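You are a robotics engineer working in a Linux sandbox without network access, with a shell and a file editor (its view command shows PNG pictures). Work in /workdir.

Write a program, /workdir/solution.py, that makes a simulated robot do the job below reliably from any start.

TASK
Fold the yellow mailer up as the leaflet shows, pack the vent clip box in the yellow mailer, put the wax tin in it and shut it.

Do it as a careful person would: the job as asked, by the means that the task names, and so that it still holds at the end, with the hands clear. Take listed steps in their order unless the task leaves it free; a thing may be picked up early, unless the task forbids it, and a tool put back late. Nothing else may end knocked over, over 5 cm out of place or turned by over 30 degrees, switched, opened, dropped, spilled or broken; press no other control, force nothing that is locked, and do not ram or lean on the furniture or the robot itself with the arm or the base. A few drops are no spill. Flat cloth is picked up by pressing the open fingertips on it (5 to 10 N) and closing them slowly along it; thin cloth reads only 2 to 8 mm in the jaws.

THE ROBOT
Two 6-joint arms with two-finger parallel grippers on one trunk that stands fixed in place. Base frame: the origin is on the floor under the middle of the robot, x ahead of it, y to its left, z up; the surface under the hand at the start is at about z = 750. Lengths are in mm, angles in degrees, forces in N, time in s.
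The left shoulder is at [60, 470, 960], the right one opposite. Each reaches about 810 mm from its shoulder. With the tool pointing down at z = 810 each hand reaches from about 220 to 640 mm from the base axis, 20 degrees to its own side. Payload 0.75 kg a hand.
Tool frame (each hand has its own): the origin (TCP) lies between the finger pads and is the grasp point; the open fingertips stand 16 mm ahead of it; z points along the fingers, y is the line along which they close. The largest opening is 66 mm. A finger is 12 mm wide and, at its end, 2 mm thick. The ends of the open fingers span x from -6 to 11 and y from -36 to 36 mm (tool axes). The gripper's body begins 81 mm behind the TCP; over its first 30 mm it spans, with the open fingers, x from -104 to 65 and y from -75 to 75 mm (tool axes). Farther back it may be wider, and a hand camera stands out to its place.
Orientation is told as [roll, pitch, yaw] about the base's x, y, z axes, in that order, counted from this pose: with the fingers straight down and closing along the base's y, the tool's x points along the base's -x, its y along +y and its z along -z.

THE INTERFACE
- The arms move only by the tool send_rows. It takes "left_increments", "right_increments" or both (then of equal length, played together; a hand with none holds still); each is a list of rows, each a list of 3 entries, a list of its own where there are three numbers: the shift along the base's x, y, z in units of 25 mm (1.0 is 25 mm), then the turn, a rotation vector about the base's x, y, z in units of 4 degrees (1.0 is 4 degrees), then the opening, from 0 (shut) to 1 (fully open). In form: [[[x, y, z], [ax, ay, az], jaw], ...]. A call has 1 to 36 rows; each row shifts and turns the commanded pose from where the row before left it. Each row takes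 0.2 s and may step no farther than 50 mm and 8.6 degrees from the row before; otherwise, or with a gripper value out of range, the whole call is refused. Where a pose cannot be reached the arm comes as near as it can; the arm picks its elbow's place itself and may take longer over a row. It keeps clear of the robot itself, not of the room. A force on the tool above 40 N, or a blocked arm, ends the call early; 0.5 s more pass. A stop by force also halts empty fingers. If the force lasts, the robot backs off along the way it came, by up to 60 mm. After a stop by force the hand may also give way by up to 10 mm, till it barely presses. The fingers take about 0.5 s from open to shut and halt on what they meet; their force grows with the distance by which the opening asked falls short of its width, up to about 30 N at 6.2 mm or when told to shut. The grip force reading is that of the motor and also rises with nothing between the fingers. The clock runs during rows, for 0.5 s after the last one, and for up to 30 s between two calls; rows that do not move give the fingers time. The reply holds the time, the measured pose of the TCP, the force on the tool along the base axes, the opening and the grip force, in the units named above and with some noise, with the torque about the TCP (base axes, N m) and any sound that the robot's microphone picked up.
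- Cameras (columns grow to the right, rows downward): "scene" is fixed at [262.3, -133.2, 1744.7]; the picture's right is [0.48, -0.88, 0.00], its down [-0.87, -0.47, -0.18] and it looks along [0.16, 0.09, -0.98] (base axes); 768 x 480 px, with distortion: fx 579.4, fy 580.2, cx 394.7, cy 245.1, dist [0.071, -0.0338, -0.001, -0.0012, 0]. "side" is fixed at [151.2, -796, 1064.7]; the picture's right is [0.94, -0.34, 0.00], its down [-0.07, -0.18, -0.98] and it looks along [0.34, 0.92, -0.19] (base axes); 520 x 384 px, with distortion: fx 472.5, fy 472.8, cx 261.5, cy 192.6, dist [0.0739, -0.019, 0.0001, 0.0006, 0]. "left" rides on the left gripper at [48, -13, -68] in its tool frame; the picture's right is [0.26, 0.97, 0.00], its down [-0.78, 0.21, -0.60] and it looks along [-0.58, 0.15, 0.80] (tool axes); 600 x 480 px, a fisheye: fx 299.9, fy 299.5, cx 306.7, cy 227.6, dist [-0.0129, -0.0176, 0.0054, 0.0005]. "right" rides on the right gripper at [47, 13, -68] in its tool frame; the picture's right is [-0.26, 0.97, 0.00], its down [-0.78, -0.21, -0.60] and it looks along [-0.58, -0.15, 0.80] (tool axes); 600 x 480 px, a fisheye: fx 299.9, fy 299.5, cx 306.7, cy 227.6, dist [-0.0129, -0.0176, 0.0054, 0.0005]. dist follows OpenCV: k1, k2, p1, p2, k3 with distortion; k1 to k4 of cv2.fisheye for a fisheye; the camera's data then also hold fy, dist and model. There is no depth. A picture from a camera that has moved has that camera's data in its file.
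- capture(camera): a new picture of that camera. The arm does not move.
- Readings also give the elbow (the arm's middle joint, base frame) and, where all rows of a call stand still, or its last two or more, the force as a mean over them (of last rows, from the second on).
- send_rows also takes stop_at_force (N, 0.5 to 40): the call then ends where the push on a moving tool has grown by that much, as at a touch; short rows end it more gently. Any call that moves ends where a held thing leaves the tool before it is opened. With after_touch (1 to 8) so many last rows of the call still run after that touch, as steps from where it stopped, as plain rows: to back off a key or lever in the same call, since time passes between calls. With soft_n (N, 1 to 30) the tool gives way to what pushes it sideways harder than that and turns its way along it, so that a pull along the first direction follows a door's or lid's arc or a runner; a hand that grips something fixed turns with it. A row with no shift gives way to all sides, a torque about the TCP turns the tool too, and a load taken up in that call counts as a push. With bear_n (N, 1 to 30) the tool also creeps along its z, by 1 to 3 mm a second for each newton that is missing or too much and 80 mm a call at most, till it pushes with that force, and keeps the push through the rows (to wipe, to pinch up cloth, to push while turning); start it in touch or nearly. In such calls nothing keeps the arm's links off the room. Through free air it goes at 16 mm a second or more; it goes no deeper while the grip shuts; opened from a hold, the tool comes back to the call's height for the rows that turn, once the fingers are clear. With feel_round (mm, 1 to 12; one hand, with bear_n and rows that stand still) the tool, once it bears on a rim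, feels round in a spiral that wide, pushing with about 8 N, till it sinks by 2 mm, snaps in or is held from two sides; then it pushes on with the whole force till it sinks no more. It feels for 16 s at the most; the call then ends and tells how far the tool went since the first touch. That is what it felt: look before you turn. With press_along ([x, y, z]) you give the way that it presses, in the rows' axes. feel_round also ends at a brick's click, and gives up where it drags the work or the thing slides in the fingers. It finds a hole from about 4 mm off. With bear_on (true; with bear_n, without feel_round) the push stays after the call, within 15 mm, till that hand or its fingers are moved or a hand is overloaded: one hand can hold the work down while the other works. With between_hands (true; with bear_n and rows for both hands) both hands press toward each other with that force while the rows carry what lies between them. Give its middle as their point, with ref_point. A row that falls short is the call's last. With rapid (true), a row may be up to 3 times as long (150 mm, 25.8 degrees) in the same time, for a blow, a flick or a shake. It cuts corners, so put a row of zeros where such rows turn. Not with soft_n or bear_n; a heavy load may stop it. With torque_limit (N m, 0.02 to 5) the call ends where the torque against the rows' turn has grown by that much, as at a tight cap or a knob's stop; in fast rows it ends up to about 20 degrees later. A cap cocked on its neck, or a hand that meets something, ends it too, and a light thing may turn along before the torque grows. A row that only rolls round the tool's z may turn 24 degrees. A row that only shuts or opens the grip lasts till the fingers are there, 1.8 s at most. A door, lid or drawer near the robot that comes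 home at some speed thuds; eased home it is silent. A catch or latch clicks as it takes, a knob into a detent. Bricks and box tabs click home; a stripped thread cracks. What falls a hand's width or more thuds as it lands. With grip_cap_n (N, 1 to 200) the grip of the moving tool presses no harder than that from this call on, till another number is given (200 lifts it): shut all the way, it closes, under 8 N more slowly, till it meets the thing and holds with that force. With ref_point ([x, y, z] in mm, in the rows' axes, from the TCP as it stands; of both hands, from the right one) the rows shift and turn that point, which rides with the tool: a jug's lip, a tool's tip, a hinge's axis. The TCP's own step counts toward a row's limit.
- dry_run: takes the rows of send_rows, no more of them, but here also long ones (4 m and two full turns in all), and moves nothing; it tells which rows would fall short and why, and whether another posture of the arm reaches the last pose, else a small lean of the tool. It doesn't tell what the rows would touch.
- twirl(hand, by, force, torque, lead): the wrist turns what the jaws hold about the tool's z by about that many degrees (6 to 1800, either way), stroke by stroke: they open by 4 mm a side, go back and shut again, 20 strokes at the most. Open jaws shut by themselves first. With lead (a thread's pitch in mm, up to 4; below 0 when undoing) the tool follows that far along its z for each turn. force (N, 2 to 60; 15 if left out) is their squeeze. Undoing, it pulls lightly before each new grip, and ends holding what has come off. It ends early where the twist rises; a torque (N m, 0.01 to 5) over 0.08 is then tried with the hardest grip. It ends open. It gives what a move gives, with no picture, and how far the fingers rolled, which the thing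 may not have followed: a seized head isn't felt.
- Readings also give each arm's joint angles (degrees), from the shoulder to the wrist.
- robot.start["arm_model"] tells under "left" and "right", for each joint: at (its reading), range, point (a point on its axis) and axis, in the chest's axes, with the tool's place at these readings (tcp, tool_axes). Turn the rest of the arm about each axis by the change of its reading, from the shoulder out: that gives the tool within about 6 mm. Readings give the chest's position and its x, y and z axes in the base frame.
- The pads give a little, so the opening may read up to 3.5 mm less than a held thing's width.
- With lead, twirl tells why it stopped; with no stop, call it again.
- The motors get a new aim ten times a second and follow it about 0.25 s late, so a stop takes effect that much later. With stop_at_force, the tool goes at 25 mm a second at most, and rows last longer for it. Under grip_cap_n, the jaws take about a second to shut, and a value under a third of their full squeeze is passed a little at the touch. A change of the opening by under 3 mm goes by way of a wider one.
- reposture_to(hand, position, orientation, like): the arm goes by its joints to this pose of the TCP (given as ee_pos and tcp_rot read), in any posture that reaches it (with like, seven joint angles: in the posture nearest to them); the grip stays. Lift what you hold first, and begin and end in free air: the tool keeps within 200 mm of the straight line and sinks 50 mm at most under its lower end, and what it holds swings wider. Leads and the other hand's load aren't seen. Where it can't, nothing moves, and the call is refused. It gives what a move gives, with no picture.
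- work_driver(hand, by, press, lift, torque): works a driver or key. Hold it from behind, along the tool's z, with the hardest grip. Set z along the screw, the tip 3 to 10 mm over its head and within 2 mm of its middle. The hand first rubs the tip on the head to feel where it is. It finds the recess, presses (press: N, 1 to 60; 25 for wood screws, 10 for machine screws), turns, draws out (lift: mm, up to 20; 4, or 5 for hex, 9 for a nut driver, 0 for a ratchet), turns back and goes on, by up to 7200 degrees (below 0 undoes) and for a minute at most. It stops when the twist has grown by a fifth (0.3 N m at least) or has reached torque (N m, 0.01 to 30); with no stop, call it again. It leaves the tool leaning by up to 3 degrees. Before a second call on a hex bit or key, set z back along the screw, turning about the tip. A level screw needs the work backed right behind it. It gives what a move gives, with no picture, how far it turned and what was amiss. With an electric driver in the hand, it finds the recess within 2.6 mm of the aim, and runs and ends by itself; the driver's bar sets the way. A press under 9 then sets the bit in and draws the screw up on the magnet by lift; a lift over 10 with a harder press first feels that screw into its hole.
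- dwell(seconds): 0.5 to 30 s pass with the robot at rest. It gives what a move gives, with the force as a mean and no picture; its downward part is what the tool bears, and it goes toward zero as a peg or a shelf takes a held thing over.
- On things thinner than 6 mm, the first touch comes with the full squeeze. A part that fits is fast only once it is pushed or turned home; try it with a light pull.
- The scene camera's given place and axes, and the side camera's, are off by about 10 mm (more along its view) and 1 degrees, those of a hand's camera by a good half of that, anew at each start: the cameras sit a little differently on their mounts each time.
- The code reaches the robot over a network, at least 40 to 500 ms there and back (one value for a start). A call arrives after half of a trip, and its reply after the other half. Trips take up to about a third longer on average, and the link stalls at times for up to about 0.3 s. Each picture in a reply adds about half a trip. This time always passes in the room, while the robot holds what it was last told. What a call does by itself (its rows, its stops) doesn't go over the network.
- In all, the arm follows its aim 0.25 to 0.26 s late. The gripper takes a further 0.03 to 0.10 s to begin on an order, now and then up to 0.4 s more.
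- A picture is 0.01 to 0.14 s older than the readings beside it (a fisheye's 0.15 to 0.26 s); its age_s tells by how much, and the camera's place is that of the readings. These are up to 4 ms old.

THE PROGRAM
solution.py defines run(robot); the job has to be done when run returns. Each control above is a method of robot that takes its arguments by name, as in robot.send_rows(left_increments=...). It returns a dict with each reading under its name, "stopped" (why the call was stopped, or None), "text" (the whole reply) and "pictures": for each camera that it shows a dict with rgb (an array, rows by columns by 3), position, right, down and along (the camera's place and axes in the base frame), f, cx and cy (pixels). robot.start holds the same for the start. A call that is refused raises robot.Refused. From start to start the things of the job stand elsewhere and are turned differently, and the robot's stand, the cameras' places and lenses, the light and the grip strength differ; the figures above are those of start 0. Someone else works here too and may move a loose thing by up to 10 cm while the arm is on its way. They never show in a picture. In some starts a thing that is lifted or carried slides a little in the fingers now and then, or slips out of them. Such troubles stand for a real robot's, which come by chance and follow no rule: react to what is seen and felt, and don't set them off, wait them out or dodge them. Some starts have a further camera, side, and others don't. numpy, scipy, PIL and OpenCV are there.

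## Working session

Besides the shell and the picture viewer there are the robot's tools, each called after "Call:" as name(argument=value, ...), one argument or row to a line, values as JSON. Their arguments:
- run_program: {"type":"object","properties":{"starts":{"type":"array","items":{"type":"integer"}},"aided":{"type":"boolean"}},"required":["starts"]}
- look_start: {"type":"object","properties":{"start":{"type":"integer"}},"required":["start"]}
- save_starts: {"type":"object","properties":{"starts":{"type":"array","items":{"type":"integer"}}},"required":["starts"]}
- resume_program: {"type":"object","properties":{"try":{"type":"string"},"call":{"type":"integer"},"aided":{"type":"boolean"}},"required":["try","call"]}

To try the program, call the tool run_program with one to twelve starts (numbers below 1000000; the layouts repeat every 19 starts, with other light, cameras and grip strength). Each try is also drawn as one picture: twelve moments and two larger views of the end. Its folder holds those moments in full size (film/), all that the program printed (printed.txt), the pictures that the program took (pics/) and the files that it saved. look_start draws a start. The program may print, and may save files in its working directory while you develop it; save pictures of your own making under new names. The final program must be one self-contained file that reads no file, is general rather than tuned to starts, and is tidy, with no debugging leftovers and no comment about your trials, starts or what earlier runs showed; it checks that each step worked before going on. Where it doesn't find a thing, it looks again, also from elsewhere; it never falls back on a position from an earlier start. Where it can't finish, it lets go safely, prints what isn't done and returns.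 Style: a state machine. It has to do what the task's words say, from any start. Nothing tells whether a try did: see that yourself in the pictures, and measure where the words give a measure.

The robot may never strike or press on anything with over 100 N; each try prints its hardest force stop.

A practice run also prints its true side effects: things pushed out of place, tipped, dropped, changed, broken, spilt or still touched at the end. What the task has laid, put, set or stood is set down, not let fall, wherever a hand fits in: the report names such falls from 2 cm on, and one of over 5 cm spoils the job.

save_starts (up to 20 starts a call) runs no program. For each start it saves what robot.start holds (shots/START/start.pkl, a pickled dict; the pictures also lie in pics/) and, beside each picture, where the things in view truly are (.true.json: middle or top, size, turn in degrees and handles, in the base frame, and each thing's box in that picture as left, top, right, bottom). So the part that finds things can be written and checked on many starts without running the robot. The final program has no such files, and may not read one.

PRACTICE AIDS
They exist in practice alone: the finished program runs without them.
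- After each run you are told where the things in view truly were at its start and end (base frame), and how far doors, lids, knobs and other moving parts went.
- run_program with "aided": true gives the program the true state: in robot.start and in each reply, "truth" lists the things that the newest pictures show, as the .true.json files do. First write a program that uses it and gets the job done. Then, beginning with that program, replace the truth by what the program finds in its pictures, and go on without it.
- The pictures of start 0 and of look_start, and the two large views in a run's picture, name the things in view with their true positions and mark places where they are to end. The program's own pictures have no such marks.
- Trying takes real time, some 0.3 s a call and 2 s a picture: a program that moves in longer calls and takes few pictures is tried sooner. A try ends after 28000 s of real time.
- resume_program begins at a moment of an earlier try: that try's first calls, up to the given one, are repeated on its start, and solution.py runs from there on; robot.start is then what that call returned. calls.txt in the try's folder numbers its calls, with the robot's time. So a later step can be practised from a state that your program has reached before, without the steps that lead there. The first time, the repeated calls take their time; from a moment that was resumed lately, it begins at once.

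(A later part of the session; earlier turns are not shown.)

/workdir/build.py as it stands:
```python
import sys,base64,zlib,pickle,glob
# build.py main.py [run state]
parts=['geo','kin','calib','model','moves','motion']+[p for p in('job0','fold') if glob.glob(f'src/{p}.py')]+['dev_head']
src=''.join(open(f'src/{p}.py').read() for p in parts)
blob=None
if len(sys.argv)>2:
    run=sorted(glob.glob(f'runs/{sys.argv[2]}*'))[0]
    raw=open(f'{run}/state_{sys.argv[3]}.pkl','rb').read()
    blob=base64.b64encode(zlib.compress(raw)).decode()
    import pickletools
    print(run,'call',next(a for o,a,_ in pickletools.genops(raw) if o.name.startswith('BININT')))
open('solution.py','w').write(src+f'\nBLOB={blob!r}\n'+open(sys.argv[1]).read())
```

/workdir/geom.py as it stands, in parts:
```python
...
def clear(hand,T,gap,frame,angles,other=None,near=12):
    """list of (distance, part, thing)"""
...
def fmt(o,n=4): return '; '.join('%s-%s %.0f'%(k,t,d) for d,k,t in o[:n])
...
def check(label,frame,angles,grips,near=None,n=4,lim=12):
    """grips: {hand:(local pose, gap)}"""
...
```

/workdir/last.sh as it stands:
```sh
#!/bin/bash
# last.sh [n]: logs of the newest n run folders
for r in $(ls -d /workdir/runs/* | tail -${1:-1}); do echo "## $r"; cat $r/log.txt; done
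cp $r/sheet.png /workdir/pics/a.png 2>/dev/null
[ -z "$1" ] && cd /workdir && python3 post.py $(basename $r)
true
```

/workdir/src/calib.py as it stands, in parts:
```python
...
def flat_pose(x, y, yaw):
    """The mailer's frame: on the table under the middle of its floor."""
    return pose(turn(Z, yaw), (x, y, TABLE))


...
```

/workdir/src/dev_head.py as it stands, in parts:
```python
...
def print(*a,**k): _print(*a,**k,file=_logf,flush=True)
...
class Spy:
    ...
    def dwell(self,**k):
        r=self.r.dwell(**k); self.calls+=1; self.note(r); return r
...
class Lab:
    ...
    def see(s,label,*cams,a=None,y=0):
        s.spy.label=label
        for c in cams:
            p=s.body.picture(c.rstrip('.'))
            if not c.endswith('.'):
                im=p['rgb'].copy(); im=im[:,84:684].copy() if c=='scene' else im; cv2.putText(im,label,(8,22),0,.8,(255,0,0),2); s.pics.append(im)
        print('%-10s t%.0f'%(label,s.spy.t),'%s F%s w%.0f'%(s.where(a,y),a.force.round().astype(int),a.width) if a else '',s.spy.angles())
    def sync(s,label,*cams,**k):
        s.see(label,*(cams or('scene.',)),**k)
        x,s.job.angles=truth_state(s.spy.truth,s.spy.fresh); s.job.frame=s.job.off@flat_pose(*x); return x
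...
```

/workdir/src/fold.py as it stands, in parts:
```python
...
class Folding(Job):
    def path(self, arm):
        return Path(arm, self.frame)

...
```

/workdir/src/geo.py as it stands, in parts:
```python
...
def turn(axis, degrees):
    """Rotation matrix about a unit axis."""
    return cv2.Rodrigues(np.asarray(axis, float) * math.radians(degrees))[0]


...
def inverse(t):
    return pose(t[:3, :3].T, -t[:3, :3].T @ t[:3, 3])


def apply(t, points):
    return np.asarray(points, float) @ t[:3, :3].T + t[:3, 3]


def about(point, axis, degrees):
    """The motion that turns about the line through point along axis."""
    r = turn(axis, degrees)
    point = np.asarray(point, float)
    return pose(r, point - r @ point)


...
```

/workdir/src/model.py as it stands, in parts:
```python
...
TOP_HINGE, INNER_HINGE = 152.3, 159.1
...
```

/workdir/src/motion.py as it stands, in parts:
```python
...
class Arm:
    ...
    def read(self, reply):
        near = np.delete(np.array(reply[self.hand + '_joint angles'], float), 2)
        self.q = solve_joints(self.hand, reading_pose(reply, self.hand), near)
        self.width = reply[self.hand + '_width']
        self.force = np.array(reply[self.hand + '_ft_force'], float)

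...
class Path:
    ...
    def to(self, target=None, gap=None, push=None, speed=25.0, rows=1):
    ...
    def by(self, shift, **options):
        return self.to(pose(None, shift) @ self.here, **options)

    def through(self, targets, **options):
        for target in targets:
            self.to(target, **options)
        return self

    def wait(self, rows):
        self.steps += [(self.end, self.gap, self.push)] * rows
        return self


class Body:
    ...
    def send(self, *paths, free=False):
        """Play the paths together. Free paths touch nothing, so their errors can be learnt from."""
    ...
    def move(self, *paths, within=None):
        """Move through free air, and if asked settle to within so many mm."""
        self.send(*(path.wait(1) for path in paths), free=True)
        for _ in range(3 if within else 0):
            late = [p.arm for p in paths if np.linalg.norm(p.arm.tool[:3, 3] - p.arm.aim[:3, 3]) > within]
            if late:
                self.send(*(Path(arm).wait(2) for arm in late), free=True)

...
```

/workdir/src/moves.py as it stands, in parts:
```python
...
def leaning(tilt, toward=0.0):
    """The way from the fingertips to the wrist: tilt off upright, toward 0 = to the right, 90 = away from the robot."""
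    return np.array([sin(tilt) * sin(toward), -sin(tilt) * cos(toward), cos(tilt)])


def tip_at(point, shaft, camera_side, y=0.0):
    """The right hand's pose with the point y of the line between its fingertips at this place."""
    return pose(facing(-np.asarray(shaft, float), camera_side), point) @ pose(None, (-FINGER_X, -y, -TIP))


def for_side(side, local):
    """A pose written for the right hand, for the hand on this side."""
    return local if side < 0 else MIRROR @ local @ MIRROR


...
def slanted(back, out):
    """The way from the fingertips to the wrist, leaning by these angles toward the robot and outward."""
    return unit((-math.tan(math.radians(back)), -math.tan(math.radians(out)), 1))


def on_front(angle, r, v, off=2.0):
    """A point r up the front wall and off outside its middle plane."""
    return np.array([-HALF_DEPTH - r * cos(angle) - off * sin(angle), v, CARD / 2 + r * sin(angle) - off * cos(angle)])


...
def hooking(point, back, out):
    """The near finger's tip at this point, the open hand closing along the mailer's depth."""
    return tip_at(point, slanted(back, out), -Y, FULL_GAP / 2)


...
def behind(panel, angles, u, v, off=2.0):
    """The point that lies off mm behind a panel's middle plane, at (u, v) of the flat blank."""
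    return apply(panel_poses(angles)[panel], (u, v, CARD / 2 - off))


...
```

Call:
resume_program(
  try="025_start14",
  call=94,
  aided=true,
)

```text
start 14: the program ran to its end; ended at 299 s after 32 calls; force stops 0; side effects: mailer right inner is still touched; picture: runs/027_start14/film.png
truly, at the start (base frame, mm): yellow mailer middle [370.0, 50.0, 751.0], turned -90.0 degrees; vent clip box middle [470.0, 282.0, 758.0], turned 16.0 degrees; yellow mailer inside top [374.0, 50.0, 753.0], turned -90.0 degrees; wax tin middle [354.0, -222.0, 758.0], turned -72.0 degrees; yellow mailer left inner wall middle [370.0, 238.0, 751.0], turned to -0.0 degrees (shut 90.0, open 0.0); yellow mailer left wall top middle [370.0, 206.0, 751.0], turned to -0.0 degrees (shut 90.0, open 0.0); yellow mailer left outer wall middle [370.0, 173.0, 751.0], turned to -0.0 degrees (shut 90.0, open 0.0); yellow mailer left front ear middle [296.0, 160.0, 751.0], turned to -0.0 degrees (shut 90.0, open 0.0); yellow mailer left back ear middle [445.0, 160.0, 751.0], turned to 0.0 degrees (shut 90.0, open 0.0); yellow mailer right front ear middle [296.0, -60.0, 751.0], turned to -0.0 degrees (shut 90.0, open 0.0); yellow mailer right outer wall middle [370.0, -73.0, 751.0], turned to -0.0 degrees (shut 90.0, open 0.0); yellow mailer right wall top middle [370.0, -106.0, 751.0], turned to -0.0 degrees (shut 90.0, open 0.0); pivot cap middle [315.0, 415.0, 756.0], turned -90.0 degrees; yellow mailer right inner wall middle [370.0, -138.0, 751.0], turned to -0.0 degrees (shut 90.0, open 0.0); yellow mailer front wall middle [294.0, 50.0, 751.0], turned to 0.0 degrees (shut 90.0, open 0.0); yellow mailer left lid wing middle [520.0, 153.0, 751.0], turned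 to 0.0 degrees (shut 90.0, open 0.0)
truly, at the end (base frame, mm): yellow mailer middle [348.0, 7.0, 752.0], turned -90.0 degrees; vent clip box middle [470.0, 282.0, 758.0], turned 16.0 degrees; yellow mailer inside top [352.0, 7.0, 753.0], turned -90.0 degrees; wax tin middle [352.0, -244.0, 758.0], turned -63.0 degrees; yellow mailer right wall top middle [347.0, -149.0, 751.0], turned to -1.1 degrees (shut 90.0, open 0.0); yellow mailer right inner wall middle [347.0, -181.0, 751.0], turned to 1.2 degrees (shut 90.0, open 0.0); yellow mailer left wall top middle [349.0, 162.0, 752.0], turned to -0.3 degrees (shut 90.0, open 0.0); yellow mailer right outer wall middle [347.0, -116.0, 751.0], turned to -0.0 degrees (shut 90.0, open 0.0); yellow mailer left inner wall middle [349.0, 194.0, 752.0], turned to 0.3 degrees (shut 90.0, open 0.0); yellow mailer left outer wall middle [348.0, 130.0, 752.0], turned to 0.0 degrees (shut 90.0, open 0.0); yellow mailer left back ear middle [385.0, 98.0, 785.0], turned to 86.2 degrees (shut 90.0, open 0.0); yellow mailer right front ear middle [313.0, -85.0, 784.0], turned to 84.7 degrees (shut 90.0, open 0.0); yellow mailer right back ear middle [384.0, -85.0, 784.0], turned to 84.6 degrees (shut 90.0, open 0.0); yellow mailer left front ear middle [314.0, 97.0, 784.0], turned to 87.7 degrees (shut 90.0, open 0.0); yellow mailer left lid wing middle [428.0, 109.0, 850.0], turned to 1.1 degrees (shut 90.0, open 0.0); yellow mailer right lid wing middle [427.0, -97.0, 850.0], turned to 1.1 degrees (shut 90.0, open 0.0)
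truly, parts that move: yellow mailer left inner wall turns from 90 (shut) to 0 (open) degrees: -0 at the start, -0 to 1.4 on the way, 0.3 at the end; yellow mailer left wall top turns from 90 (shut) to 0 (open) degrees: -0 at the start, -1.3 to -0 on the way, -0.3 at the end; yellow mailer left outer wall turns from 90 (shut) to 0 (open) degrees: -0 at the start, -0 to 0.4 on the way, 0 at the end; yellow mailer left front ear turns from 90 (shut) to 0 (open) degrees: -0 at the start, -0.7 to 147.7 on the way, 87.7 at the end; yellow mailer left back ear turns from 90 (shut) to 0 (open) degrees: 0 at the start, -1.3 to 145.5 on the way, 86.2 at the end; yellow mailer right front ear turns from 90 (shut) to 0 (open) degrees: -0 at the start, -0.7 to 143 on the way, 84.7 at the end; yellow mailer right outer wall turns from 90 (shut) to 0 (open) degrees: -0 at the start, -0.1 to 1.4 on the way, -0 at the end; yellow mailer right wall top turns from 90 (shut) to 0 (open) degrees: -0 at the start, -1.1 to -0 on the way, -1.1 at the end
```

```bash
cd /workdir; ./last.sh
```

```text
## /workdir/runs/027_start14
start      t0  M[346.    5.8  -0.4] F? 82 B? 79
front ear  t217 [-27.8 -64.8  18.5] F[-2 -5  3] w0 M[346.4   6.   -0.2] F 76 B 79 RFE 143
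rfe        t228  M[346.4   5.9  -0.2] F? 75 B? 80 RFE 85
back ear   t238 [ 28.9 -67.7  20.5] F[-6 -5  4] w0 M[346.5   5.9  -0.2] F 76 B 70 RFE 85 RBE 142
rbe        t249  M[346.7   6.   -0.2] F? 76 B? 70 RFE 85 RBE 85
front ear  t266 [-30.4  64.   21.9] F[-4  5  4] w0 M[347.3   6.2  -0.1] F 74 B 70 LFE 148 RFE 85 RBE 85
lfe        t277  M[347.3   6.3  -0.1] F? 74 B? 71 LFE 88 RFE 85 RBE 85
back ear   t286 [31.4 66.6 24.1] F[-5  6  4] w0 M[347.1   6.5  -0.1   2.2   1.3   0.2] F? 74 B 71 LFE 88 LBE 144 RFE 85 RBE 85
lbe        t298  M[347.8   6.6  -0.4] F? 74 B? 71 LFE 88 LBE 86 RFE 85 RBE 85
== state ears call 126
  ~104 rfe r: f+-right back ear 3@8/10  
  ~108 back ear r: rail-right wing -6@0/10  
  ~114 rbe l: f+-left front ear 1@8/10  
  ~120 lfe l: f--left back ear -1@8/10  
  ~124 back ear l: rail-left wing -4@0/10  
```

```bash
cd /workdir; cat > exp17.py <<'E'
def main(lab,body,L,R):
    job=lab.job; path=job.path; lab.sync('start','left')
    body.move(path(L).by((0,-20,90),gap=66).to(hooking((-85,-40,100),15,15)).to(hooking((-80,-40,45),15,15)))
    def push(a,t=0):
        body.send(path(L).to(hooking(on_front(a,48,-40),15,15),speed=4).wait(3))
        if t: lab.spy.dwell(seconds=t)
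        lab.see('at %d'%a,'left.',a=L,y=-33)
        body.move(path(L).to(hooking((-70,-40,45),15,15),speed=6)); lab.see('free','left.')
    push(86); push(95); push(102,8)
    # open it to 40 and fold again
    body.move(path(L).by((0,0,40)).by((35,0,0)).by((0,0,-35),speed=8))
    body.send(path(L).through([hooking(on_front(a,48,-40,-4),15,15) for a in(80,65,50,40)],speed=5).wait(2)); lab.see('opened','left',a=L,y=-33)
    body.move(path(L).by((10,0,40))); lab.see('free','left.')
    body.move(path(L).to(hooking((-106,-40,70),18,15)).to(hooking((-104,-40,22),18,15),speed=8))
    body.send(path(L).through([hooking(on_front(a,47,-40),22,15) for a in(40,55,70)],speed=5)); push(95); push(100,8)
E
python3 build.py exp17.py 027 ears
```

```text
runs/027_start14 call 126
```

Call:
resume_program(
  try="027_start14",
  call=126,
  aided=true,
)

```text
start 14: the program ran to its end; ended at 370 s after 31 calls; force stops 0; side effects: mailer right inner is still touched; picture: runs/028_start14/film.png
truly, at the start (base frame, mm): yellow mailer middle [370.0, 50.0, 751.0], turned -90.0 degrees; vent clip box middle [470.0, 282.0, 758.0], turned 16.0 degrees; yellow mailer inside top [374.0, 50.0, 753.0], turned -90.0 degrees; wax tin middle [354.0, -222.0, 758.0], turned -72.0 degrees; yellow mailer left inner wall middle [370.0, 238.0, 751.0], turned to -0.0 degrees (shut 90.0, open 0.0); yellow mailer left wall top middle [370.0, 206.0, 751.0], turned to -0.0 degrees (shut 90.0, open 0.0); yellow mailer left outer wall middle [370.0, 173.0, 751.0], turned to -0.0 degrees (shut 90.0, open 0.0); yellow mailer left front ear middle [296.0, 160.0, 751.0], turned to -0.0 degrees (shut 90.0, open 0.0); yellow mailer left back ear middle [445.0, 160.0,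 751.0], turned to 0.0 degrees (shut 90.0, open 0.0); yellow mailer right front ear middle [296.0, -60.0, 751.0], turned to -0.0 degrees (shut 90.0, open 0.0); yellow mailer right outer wall middle [370.0, -73.0, 751.0], turned to -0.0 degrees (shut 90.0, open 0.0); yellow mailer right wall top middle [370.0, -106.0, 751.0], turned to -0.0 degrees (shut 90.0, open 0.0); pivot cap middle [315.0, 415.0, 756.0], turned -90.0 degrees; yellow mailer right inner wall middle [370.0, -138.0, 751.0], turned to -0.0 degrees (shut 90.0, open 0.0); yellow mailer front wall middle [294.0, 50.0, 751.0], turned to 0.0 degrees (shut 90.0, open 0.0); yellow mailer left lid wing middle [520.0, 153.0, 751.0], turned to 0.0 degrees (shut 90.0, open 0.0)
truly, at the end (base frame, mm): yellow mailer middle [349.0, 7.0, 752.0], turned -91.0 degrees; vent clip box middle [470.0, 282.0, 758.0], turned 16.0 degrees; yellow mailer inside top [353.0, 7.0, 753.0], turned -91.0 degrees; wax tin middle [352.0, -244.0, 758.0], turned -63.0 degrees; yellow mailer right wall top middle [348.0, -149.0, 751.0], turned to -1.0 degrees (shut 90.0, open 0.0); yellow mailer right inner wall middle [348.0, -181.0, 751.0], turned to 1.2 degrees (shut 90.0, open 0.0); yellow mailer right outer wall middle [348.0, -116.0, 751.0], turned to -0.0 degrees (shut 90.0, open 0.0); yellow mailer front wall middle [298.0, 7.0, 780.0], turned to 81.0 degrees (shut 90.0, open 0.0); yellow mailer left front ear middle [319.0, 98.0, 782.0], turned to 87.2 degrees (shut 90.0, open 0.0); yellow mailer right front ear middle [317.0, -85.0, 782.0], turned to 84.6 degrees (shut 90.0, open 0.0); yellow mailer right back ear middle [385.0, -85.0, 785.0], turned to 84.9 degrees (shut 90.0, open 0.0); yellow mailer left back ear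 middle [387.0, 98.0, 785.0], turned to 86.1 degrees (shut 90.0, open 0.0); yellow mailer back wall middle [406.0, 6.0, 779.0], turned to 70.5 degrees (shut 90.0, open 0.0); yellow mailer left outer wall middle [351.0, 130.0, 752.0], turned to 0.0 degrees (shut 90.0, open 0.0); yellow mailer right lid wing middle [429.0, -97.0, 849.0], turned to 1.0 degrees (shut 90.0, open 0.0); yellow mailer lid middle [430.0, 6.0, 850.0], turned to 0.8 degrees (shut 90.0, open 0.0)
truly, parts that move: yellow mailer left inner wall turns from 90 (shut) to 0 (open) degrees: -0 at the start, -0 to 1.4 on the way, 0.3 at the end; yellow mailer left wall top turns from 90 (shut) to 0 (open) degrees: -0 at the start, -1.3 to -0 on the way, -0.3 at the end; yellow mailer left outer wall turns from 90 (shut) to 0 (open) degrees: -0 at the start, -0 to 0.4 on the way, 0 at the end; yellow mailer left front ear turns from 90 (shut) to 0 (open) degrees: -0 at the start, -0.7 to 147 on the way, 87.2 at the end; yellow mailer left back ear turns from 90 (shut) to 0 (open) degrees: 0 at the start, -1.3 to 145.5 on the way, 86.1 at the end; yellow mailer right front ear turns from 90 (shut) to 0 (open) degrees: -0 at the start, -0.7 to 143 on the way, 84.6 at the end; yellow mailer right outer wall turns from 90 (shut) to 0 (open) degrees: -0 at the start, -0.1 to 1.4 on the way, -0 at the end; yellow mailer right wall top turns from 90 (shut) to 0 (open) degrees: -0 at the start, -1.1 to -0 on the way, -1 at the end
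```

```bash
cd /workdir; ./last.sh 1
```

```text
## /workdir/runs/028_start14
start      t0  M[347.8   6.5  -0.3] F? 72 B? 71 LFE 87 LBE 86 RFE 85 RBE 85
at 86      t306 [-54.7  38.7  47.2] F[-4  8  1] w66 M[347.9   6.4  -0.4] F 82 B 70 LFE 87 LBE 86 RFE 85 RBE 85
free       t308  M[347.8   6.4  -0.3] F 82 B 70 LFE 87 LBE 86 RFE 85 RBE 85
at 95      t312 [-46.6  40.6  49.3] F[-5  9  1] w66 M[347.6   6.4  -0.3] F 93 B 70 LFE 87 LBE 86 RFE 85 RBE 85
free       t315  M[347.7   6.5  -0.3] F 83 B 70 LFE 87 LBE 86 RFE 85 RBE 85
at 102     t328 [-45.7  39.3  47. ] F[-8 11  2] w66 M[349.    6.6  -0.6] F 93 B 70 LFE 87 LBE 86 RFE 85 RBE 85
free       t331  M[349.2   6.6  -0.6] F 83 B 70 LFE 87 LBE 86 RFE 85 RBE 85
opened     t338 [-78.   40.2  36.8] F[ 2 -1  4] w66 M[348.9   6.6  -0.4] F 42 B 70 LFE 87 LBE 86 RFE 85 RBE 85
free       t341  M[348.7   6.6  -0.3] F 65 B 70 LFE 87 LBE 86 RFE 85 RBE 85
at 95      t350 [-46.6  39.6  51. ] F[-6  9  0] w66 M[348.6   6.8  -0.3   1.7   0.9  -0. ] F 91 B 70 LFE 87 LBE 86 RFE 85 RBE 85
free       t353  M[348.7   6.6  -0.3] F 81 B 70 LFE 87 LBE 86 RFE 85 RBE 85
at 100     t366 [-45.   39.8  48.9] F[-6  8  1] w66 M[349.3   6.7  -0.5] F 93 B 70 LFE 87 LBE 86 RFE 85 RBE 85
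free       t369  M[349.4   6.8  -0.5] F 81 B 70 LFE 87 LBE 86 RFE 85 RBE 85
```

```bash
cd /workdir; cat > d6.py <<'E'
exec(open('geom.py').read())
F=flat_pose(347,0,0); ims=[]; N={'right':np.array([35,30,120,80,35,-100.])}
A={'front':74,'back':71,'left front ear':86,'left back ear':86,'right front ear':86,'right back ear':86}
P=for_side(1,tip_at(on_front(74,30,-35,0),turn(Y,-16)@leaning(18,0),-Y))
def roller(a,b,tilt,back,gap,s=42,u=-12,off=2.5):
    ang={'right outer':a,'right top':b,'right inner':b}
    p=behind('right inner',ang,u,-INNER_HINGE-s,off); sh=slanted(back,tilt)
    T=tip_at(p,sh,-X); 
    return tip_at(p,sh,-X,gap/2+.7),ang
Ft=F@about((46.5,0,0),Y,30)
ims.append(check('tipped',Ft,A,{'right':(inverse(Ft)@F@tip_at((-16,-204,9),slanted(-5,48),-X),0),'left':(P,3)},N,n=4))
for a,b,tilt,back,gap in((20,4,48,-5,0),(35,8,48,-5,0),(52,14,46,-5,10),(70,24,40,-5,35),(88,35,32,-3,54),(90,45,24,0,54),(90,60,14,7,46),(90,75,6,13,31),(90,90,0,15,9)):
    T,ang=roller(a,b,tilt,back,gap)
    print('   tips',apply(T,[(3.5,gap/2,16),(3.5,-gap/2,16)]).round().tolist())
    ims.append(check('%d %d'%(a,b),F,{**A,**ang},{'right':(T,gap)},N,n=4))
    o=[x for x in clear('right',F@T,gap,flat_pose(2000,0,0),{},('left',F@P,3),25) if 'other' in x[2]]
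    if o: print('     ',fmt(o))
E
python3 d6.py
```

```text
tipped    r q[ 20  31 129  88  46 -60] | f+-right inner[ -13 -216] -4; f--right inner[  -3 -216] 5; f--table 8; f+-table 9
tipped    l q[ 50  35  84  26  59 -51] | f--front[-75  36] -0; f+-front[-75  36] -0
   tips [[-12.0, -194.0, 41.0], [-12.0, -194.0, 41.0]]
20 4      r q[ 22  25 129  83  46 -51] | f+-right inner[ -16 -206] -3; f--right inner[ -20 -216] -1
   tips [[-12.0, -175.0, 71.0], [-12.0, -175.0, 71.0]]
35 8      r q[ 25  21 127  79  45 -43] | f+-right inner[  -3 -216] -3; f--right inner[ -18 -200] 1
   tips [[-12.0, -143.0, 95.0], [-12.0, -150.0, 88.0]]
52 14     r q[ 30  18 123  74  43 -31] | f+-right inner[  -6 -202] 0; f--right inner[ -24 -194] 6
   tips [[-12.0, -96.0, 102.0], [-12.0, -123.0, 79.0]]
70 24     r q[ 37  20 116  62  39 -13] | f+-right inner[  -8 -202] 0; f--right inner[   0 -174] 10
   tips [[-12.0, -54.0, 84.0], [-12.0, -100.0, 55.0]]
88 35     r q[ 44  25 108  46  35   7] | f+-right inner[  -6 -200] 1; f--right outer[ -12 -146] 2; f--right front ear[ -90 -129] 4; f--right top[ -23 -152] 5
   tips [[-12.0, -47.0, 68.0], [-12.0, -96.0, 46.0]]
90 45     r q[ 48  27 104  29  34  26] | f+-right inner[ -18 -200] 0; f--right outer[ -18 -136] 1; f--right front ear[ -80 -132] 1; f--right top[   7 -152] 8
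   tips [[-12.0, -50.0, 45.0], [-12.0, -95.0, 34.0]]
90 60     r q[ 54  29 101   5  34  51] | f--right outer[ -16 -124] -0; f+-right inner[ -10 -200] -0; f--right front ear[ -68 -130] 0; f--right top[   8 -152] 9
      rail-other d405 16
   tips [[-12.0, -64.0, 27.0], [-12.0, -95.0, 24.0]]
90 75     r q[ 58  32 100 -13  37  68] | f+-right inner[ -16 -202] -0; f--right outer[ -14 -114] -0; f--right front ear[ -57 -132] 0; f--right top[   4 -152] 7
      rail-other d405 13; motor-other d405 23
   tips [[-12.0, -85.0, 19.0], [-12.0, -94.0, 19.0]]
90 90     r q[ 60  34  98 -19  43  73] | f--right outer[ -12 -110] -1; f--right front ear[ -53 -131] -1; f+-right inner[ -12 -202] 0; f--right top[  -1 -152] 2
      motor-other d405 20
```

```bash
cd /workdir; ls; cat src/moves.py src/motion.py
```

```text
avg.npy
build.py
cal1.pkl
d1.py
d2.py
d3.py
d4.py
d5.py
d6.py
dev.py
exp1.py
exp10.py
exp11.py
exp12.py
exp13.py
exp14.py
exp15.py
exp16.py
exp17.py
exp2.py
exp3.py
exp4.py
exp5.py
exp6.py
exp7.py
exp8.py
exp9.py
geom.py
last.sh
pics
post.py
runs
shots
show.py
solution.py
src
start0
t1.py
t10.py
t11.py
t12.py
t2.py
t3.py
t4.py
t5.py
t6.py
t7.py
t8.py
t9.py


# ---------------------------------------------------------------- tool poses in the mailer's frame

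MIRROR = np.diag([1.0, -1.0, 1.0, 1.0])


def sin(degrees):
    return math.sin(math.radians(degrees))


def cos(degrees):
    return math.cos(math.radians(degrees))


def leaning(tilt, toward=0.0):
    """The way from the fingertips to the wrist: tilt off upright, toward 0 = to the right, 90 = away from the robot."""
    return np.array([sin(tilt) * sin(toward), -sin(tilt) * cos(toward), cos(tilt)])


def tip_at(point, shaft, camera_side, y=0.0):
    """The right hand's pose with the point y of the line between its fingertips at this place."""
    return pose(facing(-np.asarray(shaft, float), camera_side), point) @ pose(None, (-FINGER_X, -y, -TIP))


def for_side(side, local):
    """A pose written for the right hand, for the hand on this side."""
    return local if side < 0 else MIRROR @ local @ MIRROR


def pressing(u, v, z, tilt, toward):
    """Both fingertips level at height z, the hand leaning outward."""
    shaft = leaning(tilt, toward)
    return tip_at((u, v, z + 5 * sin(tilt)), shaft, shaft * (1, 1, 0))


def slanted(back, out):
    """The way from the fingertips to the wrist, leaning by these angles toward the robot and outward."""
    return unit((-math.tan(math.radians(back)), -math.tan(math.radians(out)), 1))


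def on_front(angle, r, v, off=2.0):
    """A point r up the front wall and off outside its middle plane."""
    return np.array([-HALF_DEPTH - r * cos(angle) - off * sin(angle), v, CARD / 2 + r * sin(angle) - off * cos(angle)])


def lifted(local, height):
    return pose(None, (0, 0, height)) @ local


def on_back(angle, r, v, off=2.0):
    return on_front(angle, r, v, off) * (-1, 1, 1)


def poking(point, tilt, toward, roll=0.0, y=0.0):
    """The fingertips at this point, the hand leaning outward with its camera underneath, then rolled."""
    shaft = leaning(tilt, toward)
    return tip_at(point, shaft, turn(shaft, roll) @ leaning(90, toward), y)


def hooking(point, back, out):
    """The near finger's tip at this point, the open hand closing along the mailer's depth."""
    return tip_at(point, slanted(back, out), -Y, FULL_GAP / 2)


def backed(local, distance):
    """A tool pose drawn back along its fingers."""
    return local @ pose(None, (0, 0, -distance))


def behind(panel, angles, u, v, off=2.0):
    """The point that lies off mm behind a panel's middle plane, at (u, v) of the flat blank."""
    return apply(panel_poses(angles)[panel], (u, v, CARD / 2 - off))


def inward(panel, angles):
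    """The way in which a panel is pushed to fold it."""
    return panel_poses(angles)[panel][:3, 2]


# ---------------------------------------------------------------- moving the arms

FULL_GAP = 66.0
SAG = np.array([0, 0.148, 0.125, 0.5, 0.45, 0.3])          # degrees per N m of weight
PLAY = np.array([0.15, 0.19, 0.15, 0.14, 0.17, 0.08])      # degrees a joint trails by friction
PLAY_BY_LOAD = np.array([0, 0.078, 0.07, 0.1, 0.2, 0])
STIFFNESS = np.array([1.5, 4.6, 4.0, 0.5, 1.5, 0.5])       # N m per degree


class Trouble(Exception):
    """A step could not be done."""


class Arm:
    """One arm: its true pose from the readings, and commands that make up for sag and friction."""

    def __init__(self, hand, reply):
        self.hand = hand
        self.side = SIDE[hand]
        self.bias = np.zeros(6)
        self.mount = NOMINAL_MOUNT[hand]
        self.gap = FULL_GAP
        self.read(reply)
        self.reset()

    def read(self, reply):
        near = np.delete(np.array(reply[self.hand + '_joint angles'], float), 2)
        self.q = solve_joints(self.hand, reading_pose(reply, self.hand), near)
        self.width = reply[self.hand + '_width']
        self.force = np.array(reply[self.hand + '_ft_force'], float)

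    def reset(self):
        self.goal = self.q.copy()
        self.trail = np.zeros(6)
        self.push = np.zeros(3)
        self.sent = self.command(self.q, self.trail, self.push)

    @property
    def tool(self):
        return tool_pose(self.hand, self.q + self.bias)

    @property
    def aim(self):
        return tool_pose(self.hand, self.goal + self.bias)

    def command(self, q, trail, push):
        weight = weight_torques(self.hand, q)
        torque = jacobian(self.hand, q)[:3].T @ push * (0.18 / math.pi)
        return q + SAG * weight + trail * (PLAY + PLAY_BY_LOAD * np.abs(weight)) + torque / STIFFNESS

    def rows(self, steps, free):
        """Rows for steps of (true pose, gap in mm, push in N)."""
        rows = []
        last = self.q if free else self.goal
        before = tool_pose(self.hand, self.sent)
        for target, self.gap, self.push in steps:
            self.goal = solve_joints(self.hand, target, self.goal + self.bias) - self.bias
            self.trail = np.clip(self.trail + (self.goal - last) / 0.12, -1, 1)
            last = self.goal
            self.sent = self.command(self.goal, self.trail, self.push)
            after = tool_pose(self.hand, self.sent)
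            rows.append([((after[:3, 3] - before[:3, 3]) / 25).tolist(),
                         (to_rotvec(after[:3, :3] @ before[:3, :3].T) / 4).tolist(),
                         float(np.clip(self.gap / FULL_GAP, 0, 1))])
            before = after
        return rows

    def learn(self):
        """After a move through free air, what is left of the error is put down to the command."""
        self.sent = self.sent + 0.7 * (self.q - self.goal)


class Path:
    """Steps for one arm, one for each row, built up from where the arm was last sent.

    With a frame, poses and pushes are given in it, written for the right hand and mirrored for the left.
    """

    def __init__(self, arm, frame=None):
        self.arm = arm
        self.flip = MIRROR if frame is not None and arm.side > 0 else np.eye(4)
        self.frame = np.eye(4) if frame is None else frame @ self.flip
        self.end, self.gap, self.push = arm.aim, arm.gap, arm.push
        self.steps = []

    @property
    def here(self):
        return inverse(self.frame) @ self.end @ self.flip

    def to(self, target=None, gap=None, push=None, speed=25.0, rows=1):
        target = self.end if target is None else self.frame @ target @ self.flip
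        gap = self.gap if gap is None else gap
        push = self.push if push is None else self.frame[:3, :3] @ np.asarray(push, float)
        length = np.linalg.norm(target[:3, 3] - self.end[:3, 3])
        angle = np.linalg.norm(to_rotvec(target[:3, :3] @ self.end[:3, :3].T))
        count = max(rows, math.ceil(length / speed), math.ceil(angle / min(5.5, 1.0 + speed / 2)))
        for k in range(1, count + 1):
            t = k / count
            self.steps.append((between(self.end, target, t), self.gap + (gap - self.gap) * t,
                               self.push + (push - self.push) * t))
        self.end, self.gap, self.push = target, gap, push
        return self

    def by(self, shift, **options):
        return self.to(pose(None, shift) @ self.here, **options)

    def through(self, targets, **options):
        for target in targets:
            self.to(target, **options)
        return self

    def wait(self, rows):
        self.steps += [(self.end, self.gap, self.push)] * rows
        return self


class Body:
    """The robot's two arms and its cameras."""

    def __init__(self, robot):
        self.robot = robot
        self.arms = {hand: Arm(hand, robot.start) for hand in HANDS}
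        self.cameras = list(robot.start['pictures'])
        self.heard = ''

    def send(self, *paths, free=False):
        """Play the paths together. Free paths touch nothing, so their errors can be learnt from."""
        count = max(len(path.steps) for path in paths)
        for path in paths:
            path.wait(count - len(path.steps))
        self.heard = ''
        for first in range(0, count, 36):
            reply = self.robot.send_rows(**{
                path.arm.hand + '_increments': path.arm.rows(path.steps[first:first + 36], free and first == 0)
                for path in paths})
            self.heard += reply['text']
            for arm in self.arms.values():
                arm.read(reply)
            short = max(map(float, re.findall(r'short by ([\d.]+) mm', reply['text'])), default=0.0)
            if reply['stopped'] or short > 6:
                for path in paths:
                    path.arm.reset()
                raise Trouble('a move ended early (%s)' % (reply['stopped'] or 'out of reach'))
        if free:
            for path in paths:
                path.arm.learn()

    def move(self, *paths, within=None):
        """Move through free air, and if asked settle to within so many mm."""
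        self.send(*(path.wait(1) for path in paths), free=True)
        for _ in range(3 if within else 0):
            late = [p.arm for p in paths if np.linalg.norm(p.arm.tool[:3, 3] - p.arm.aim[:3, 3]) > within]
            if late:
                self.send(*(Path(arm).wait(2) for arm in late), free=True)

    def picture(self, camera):
        return self.robot.capture(camera=camera)['pictures'][camera]
```

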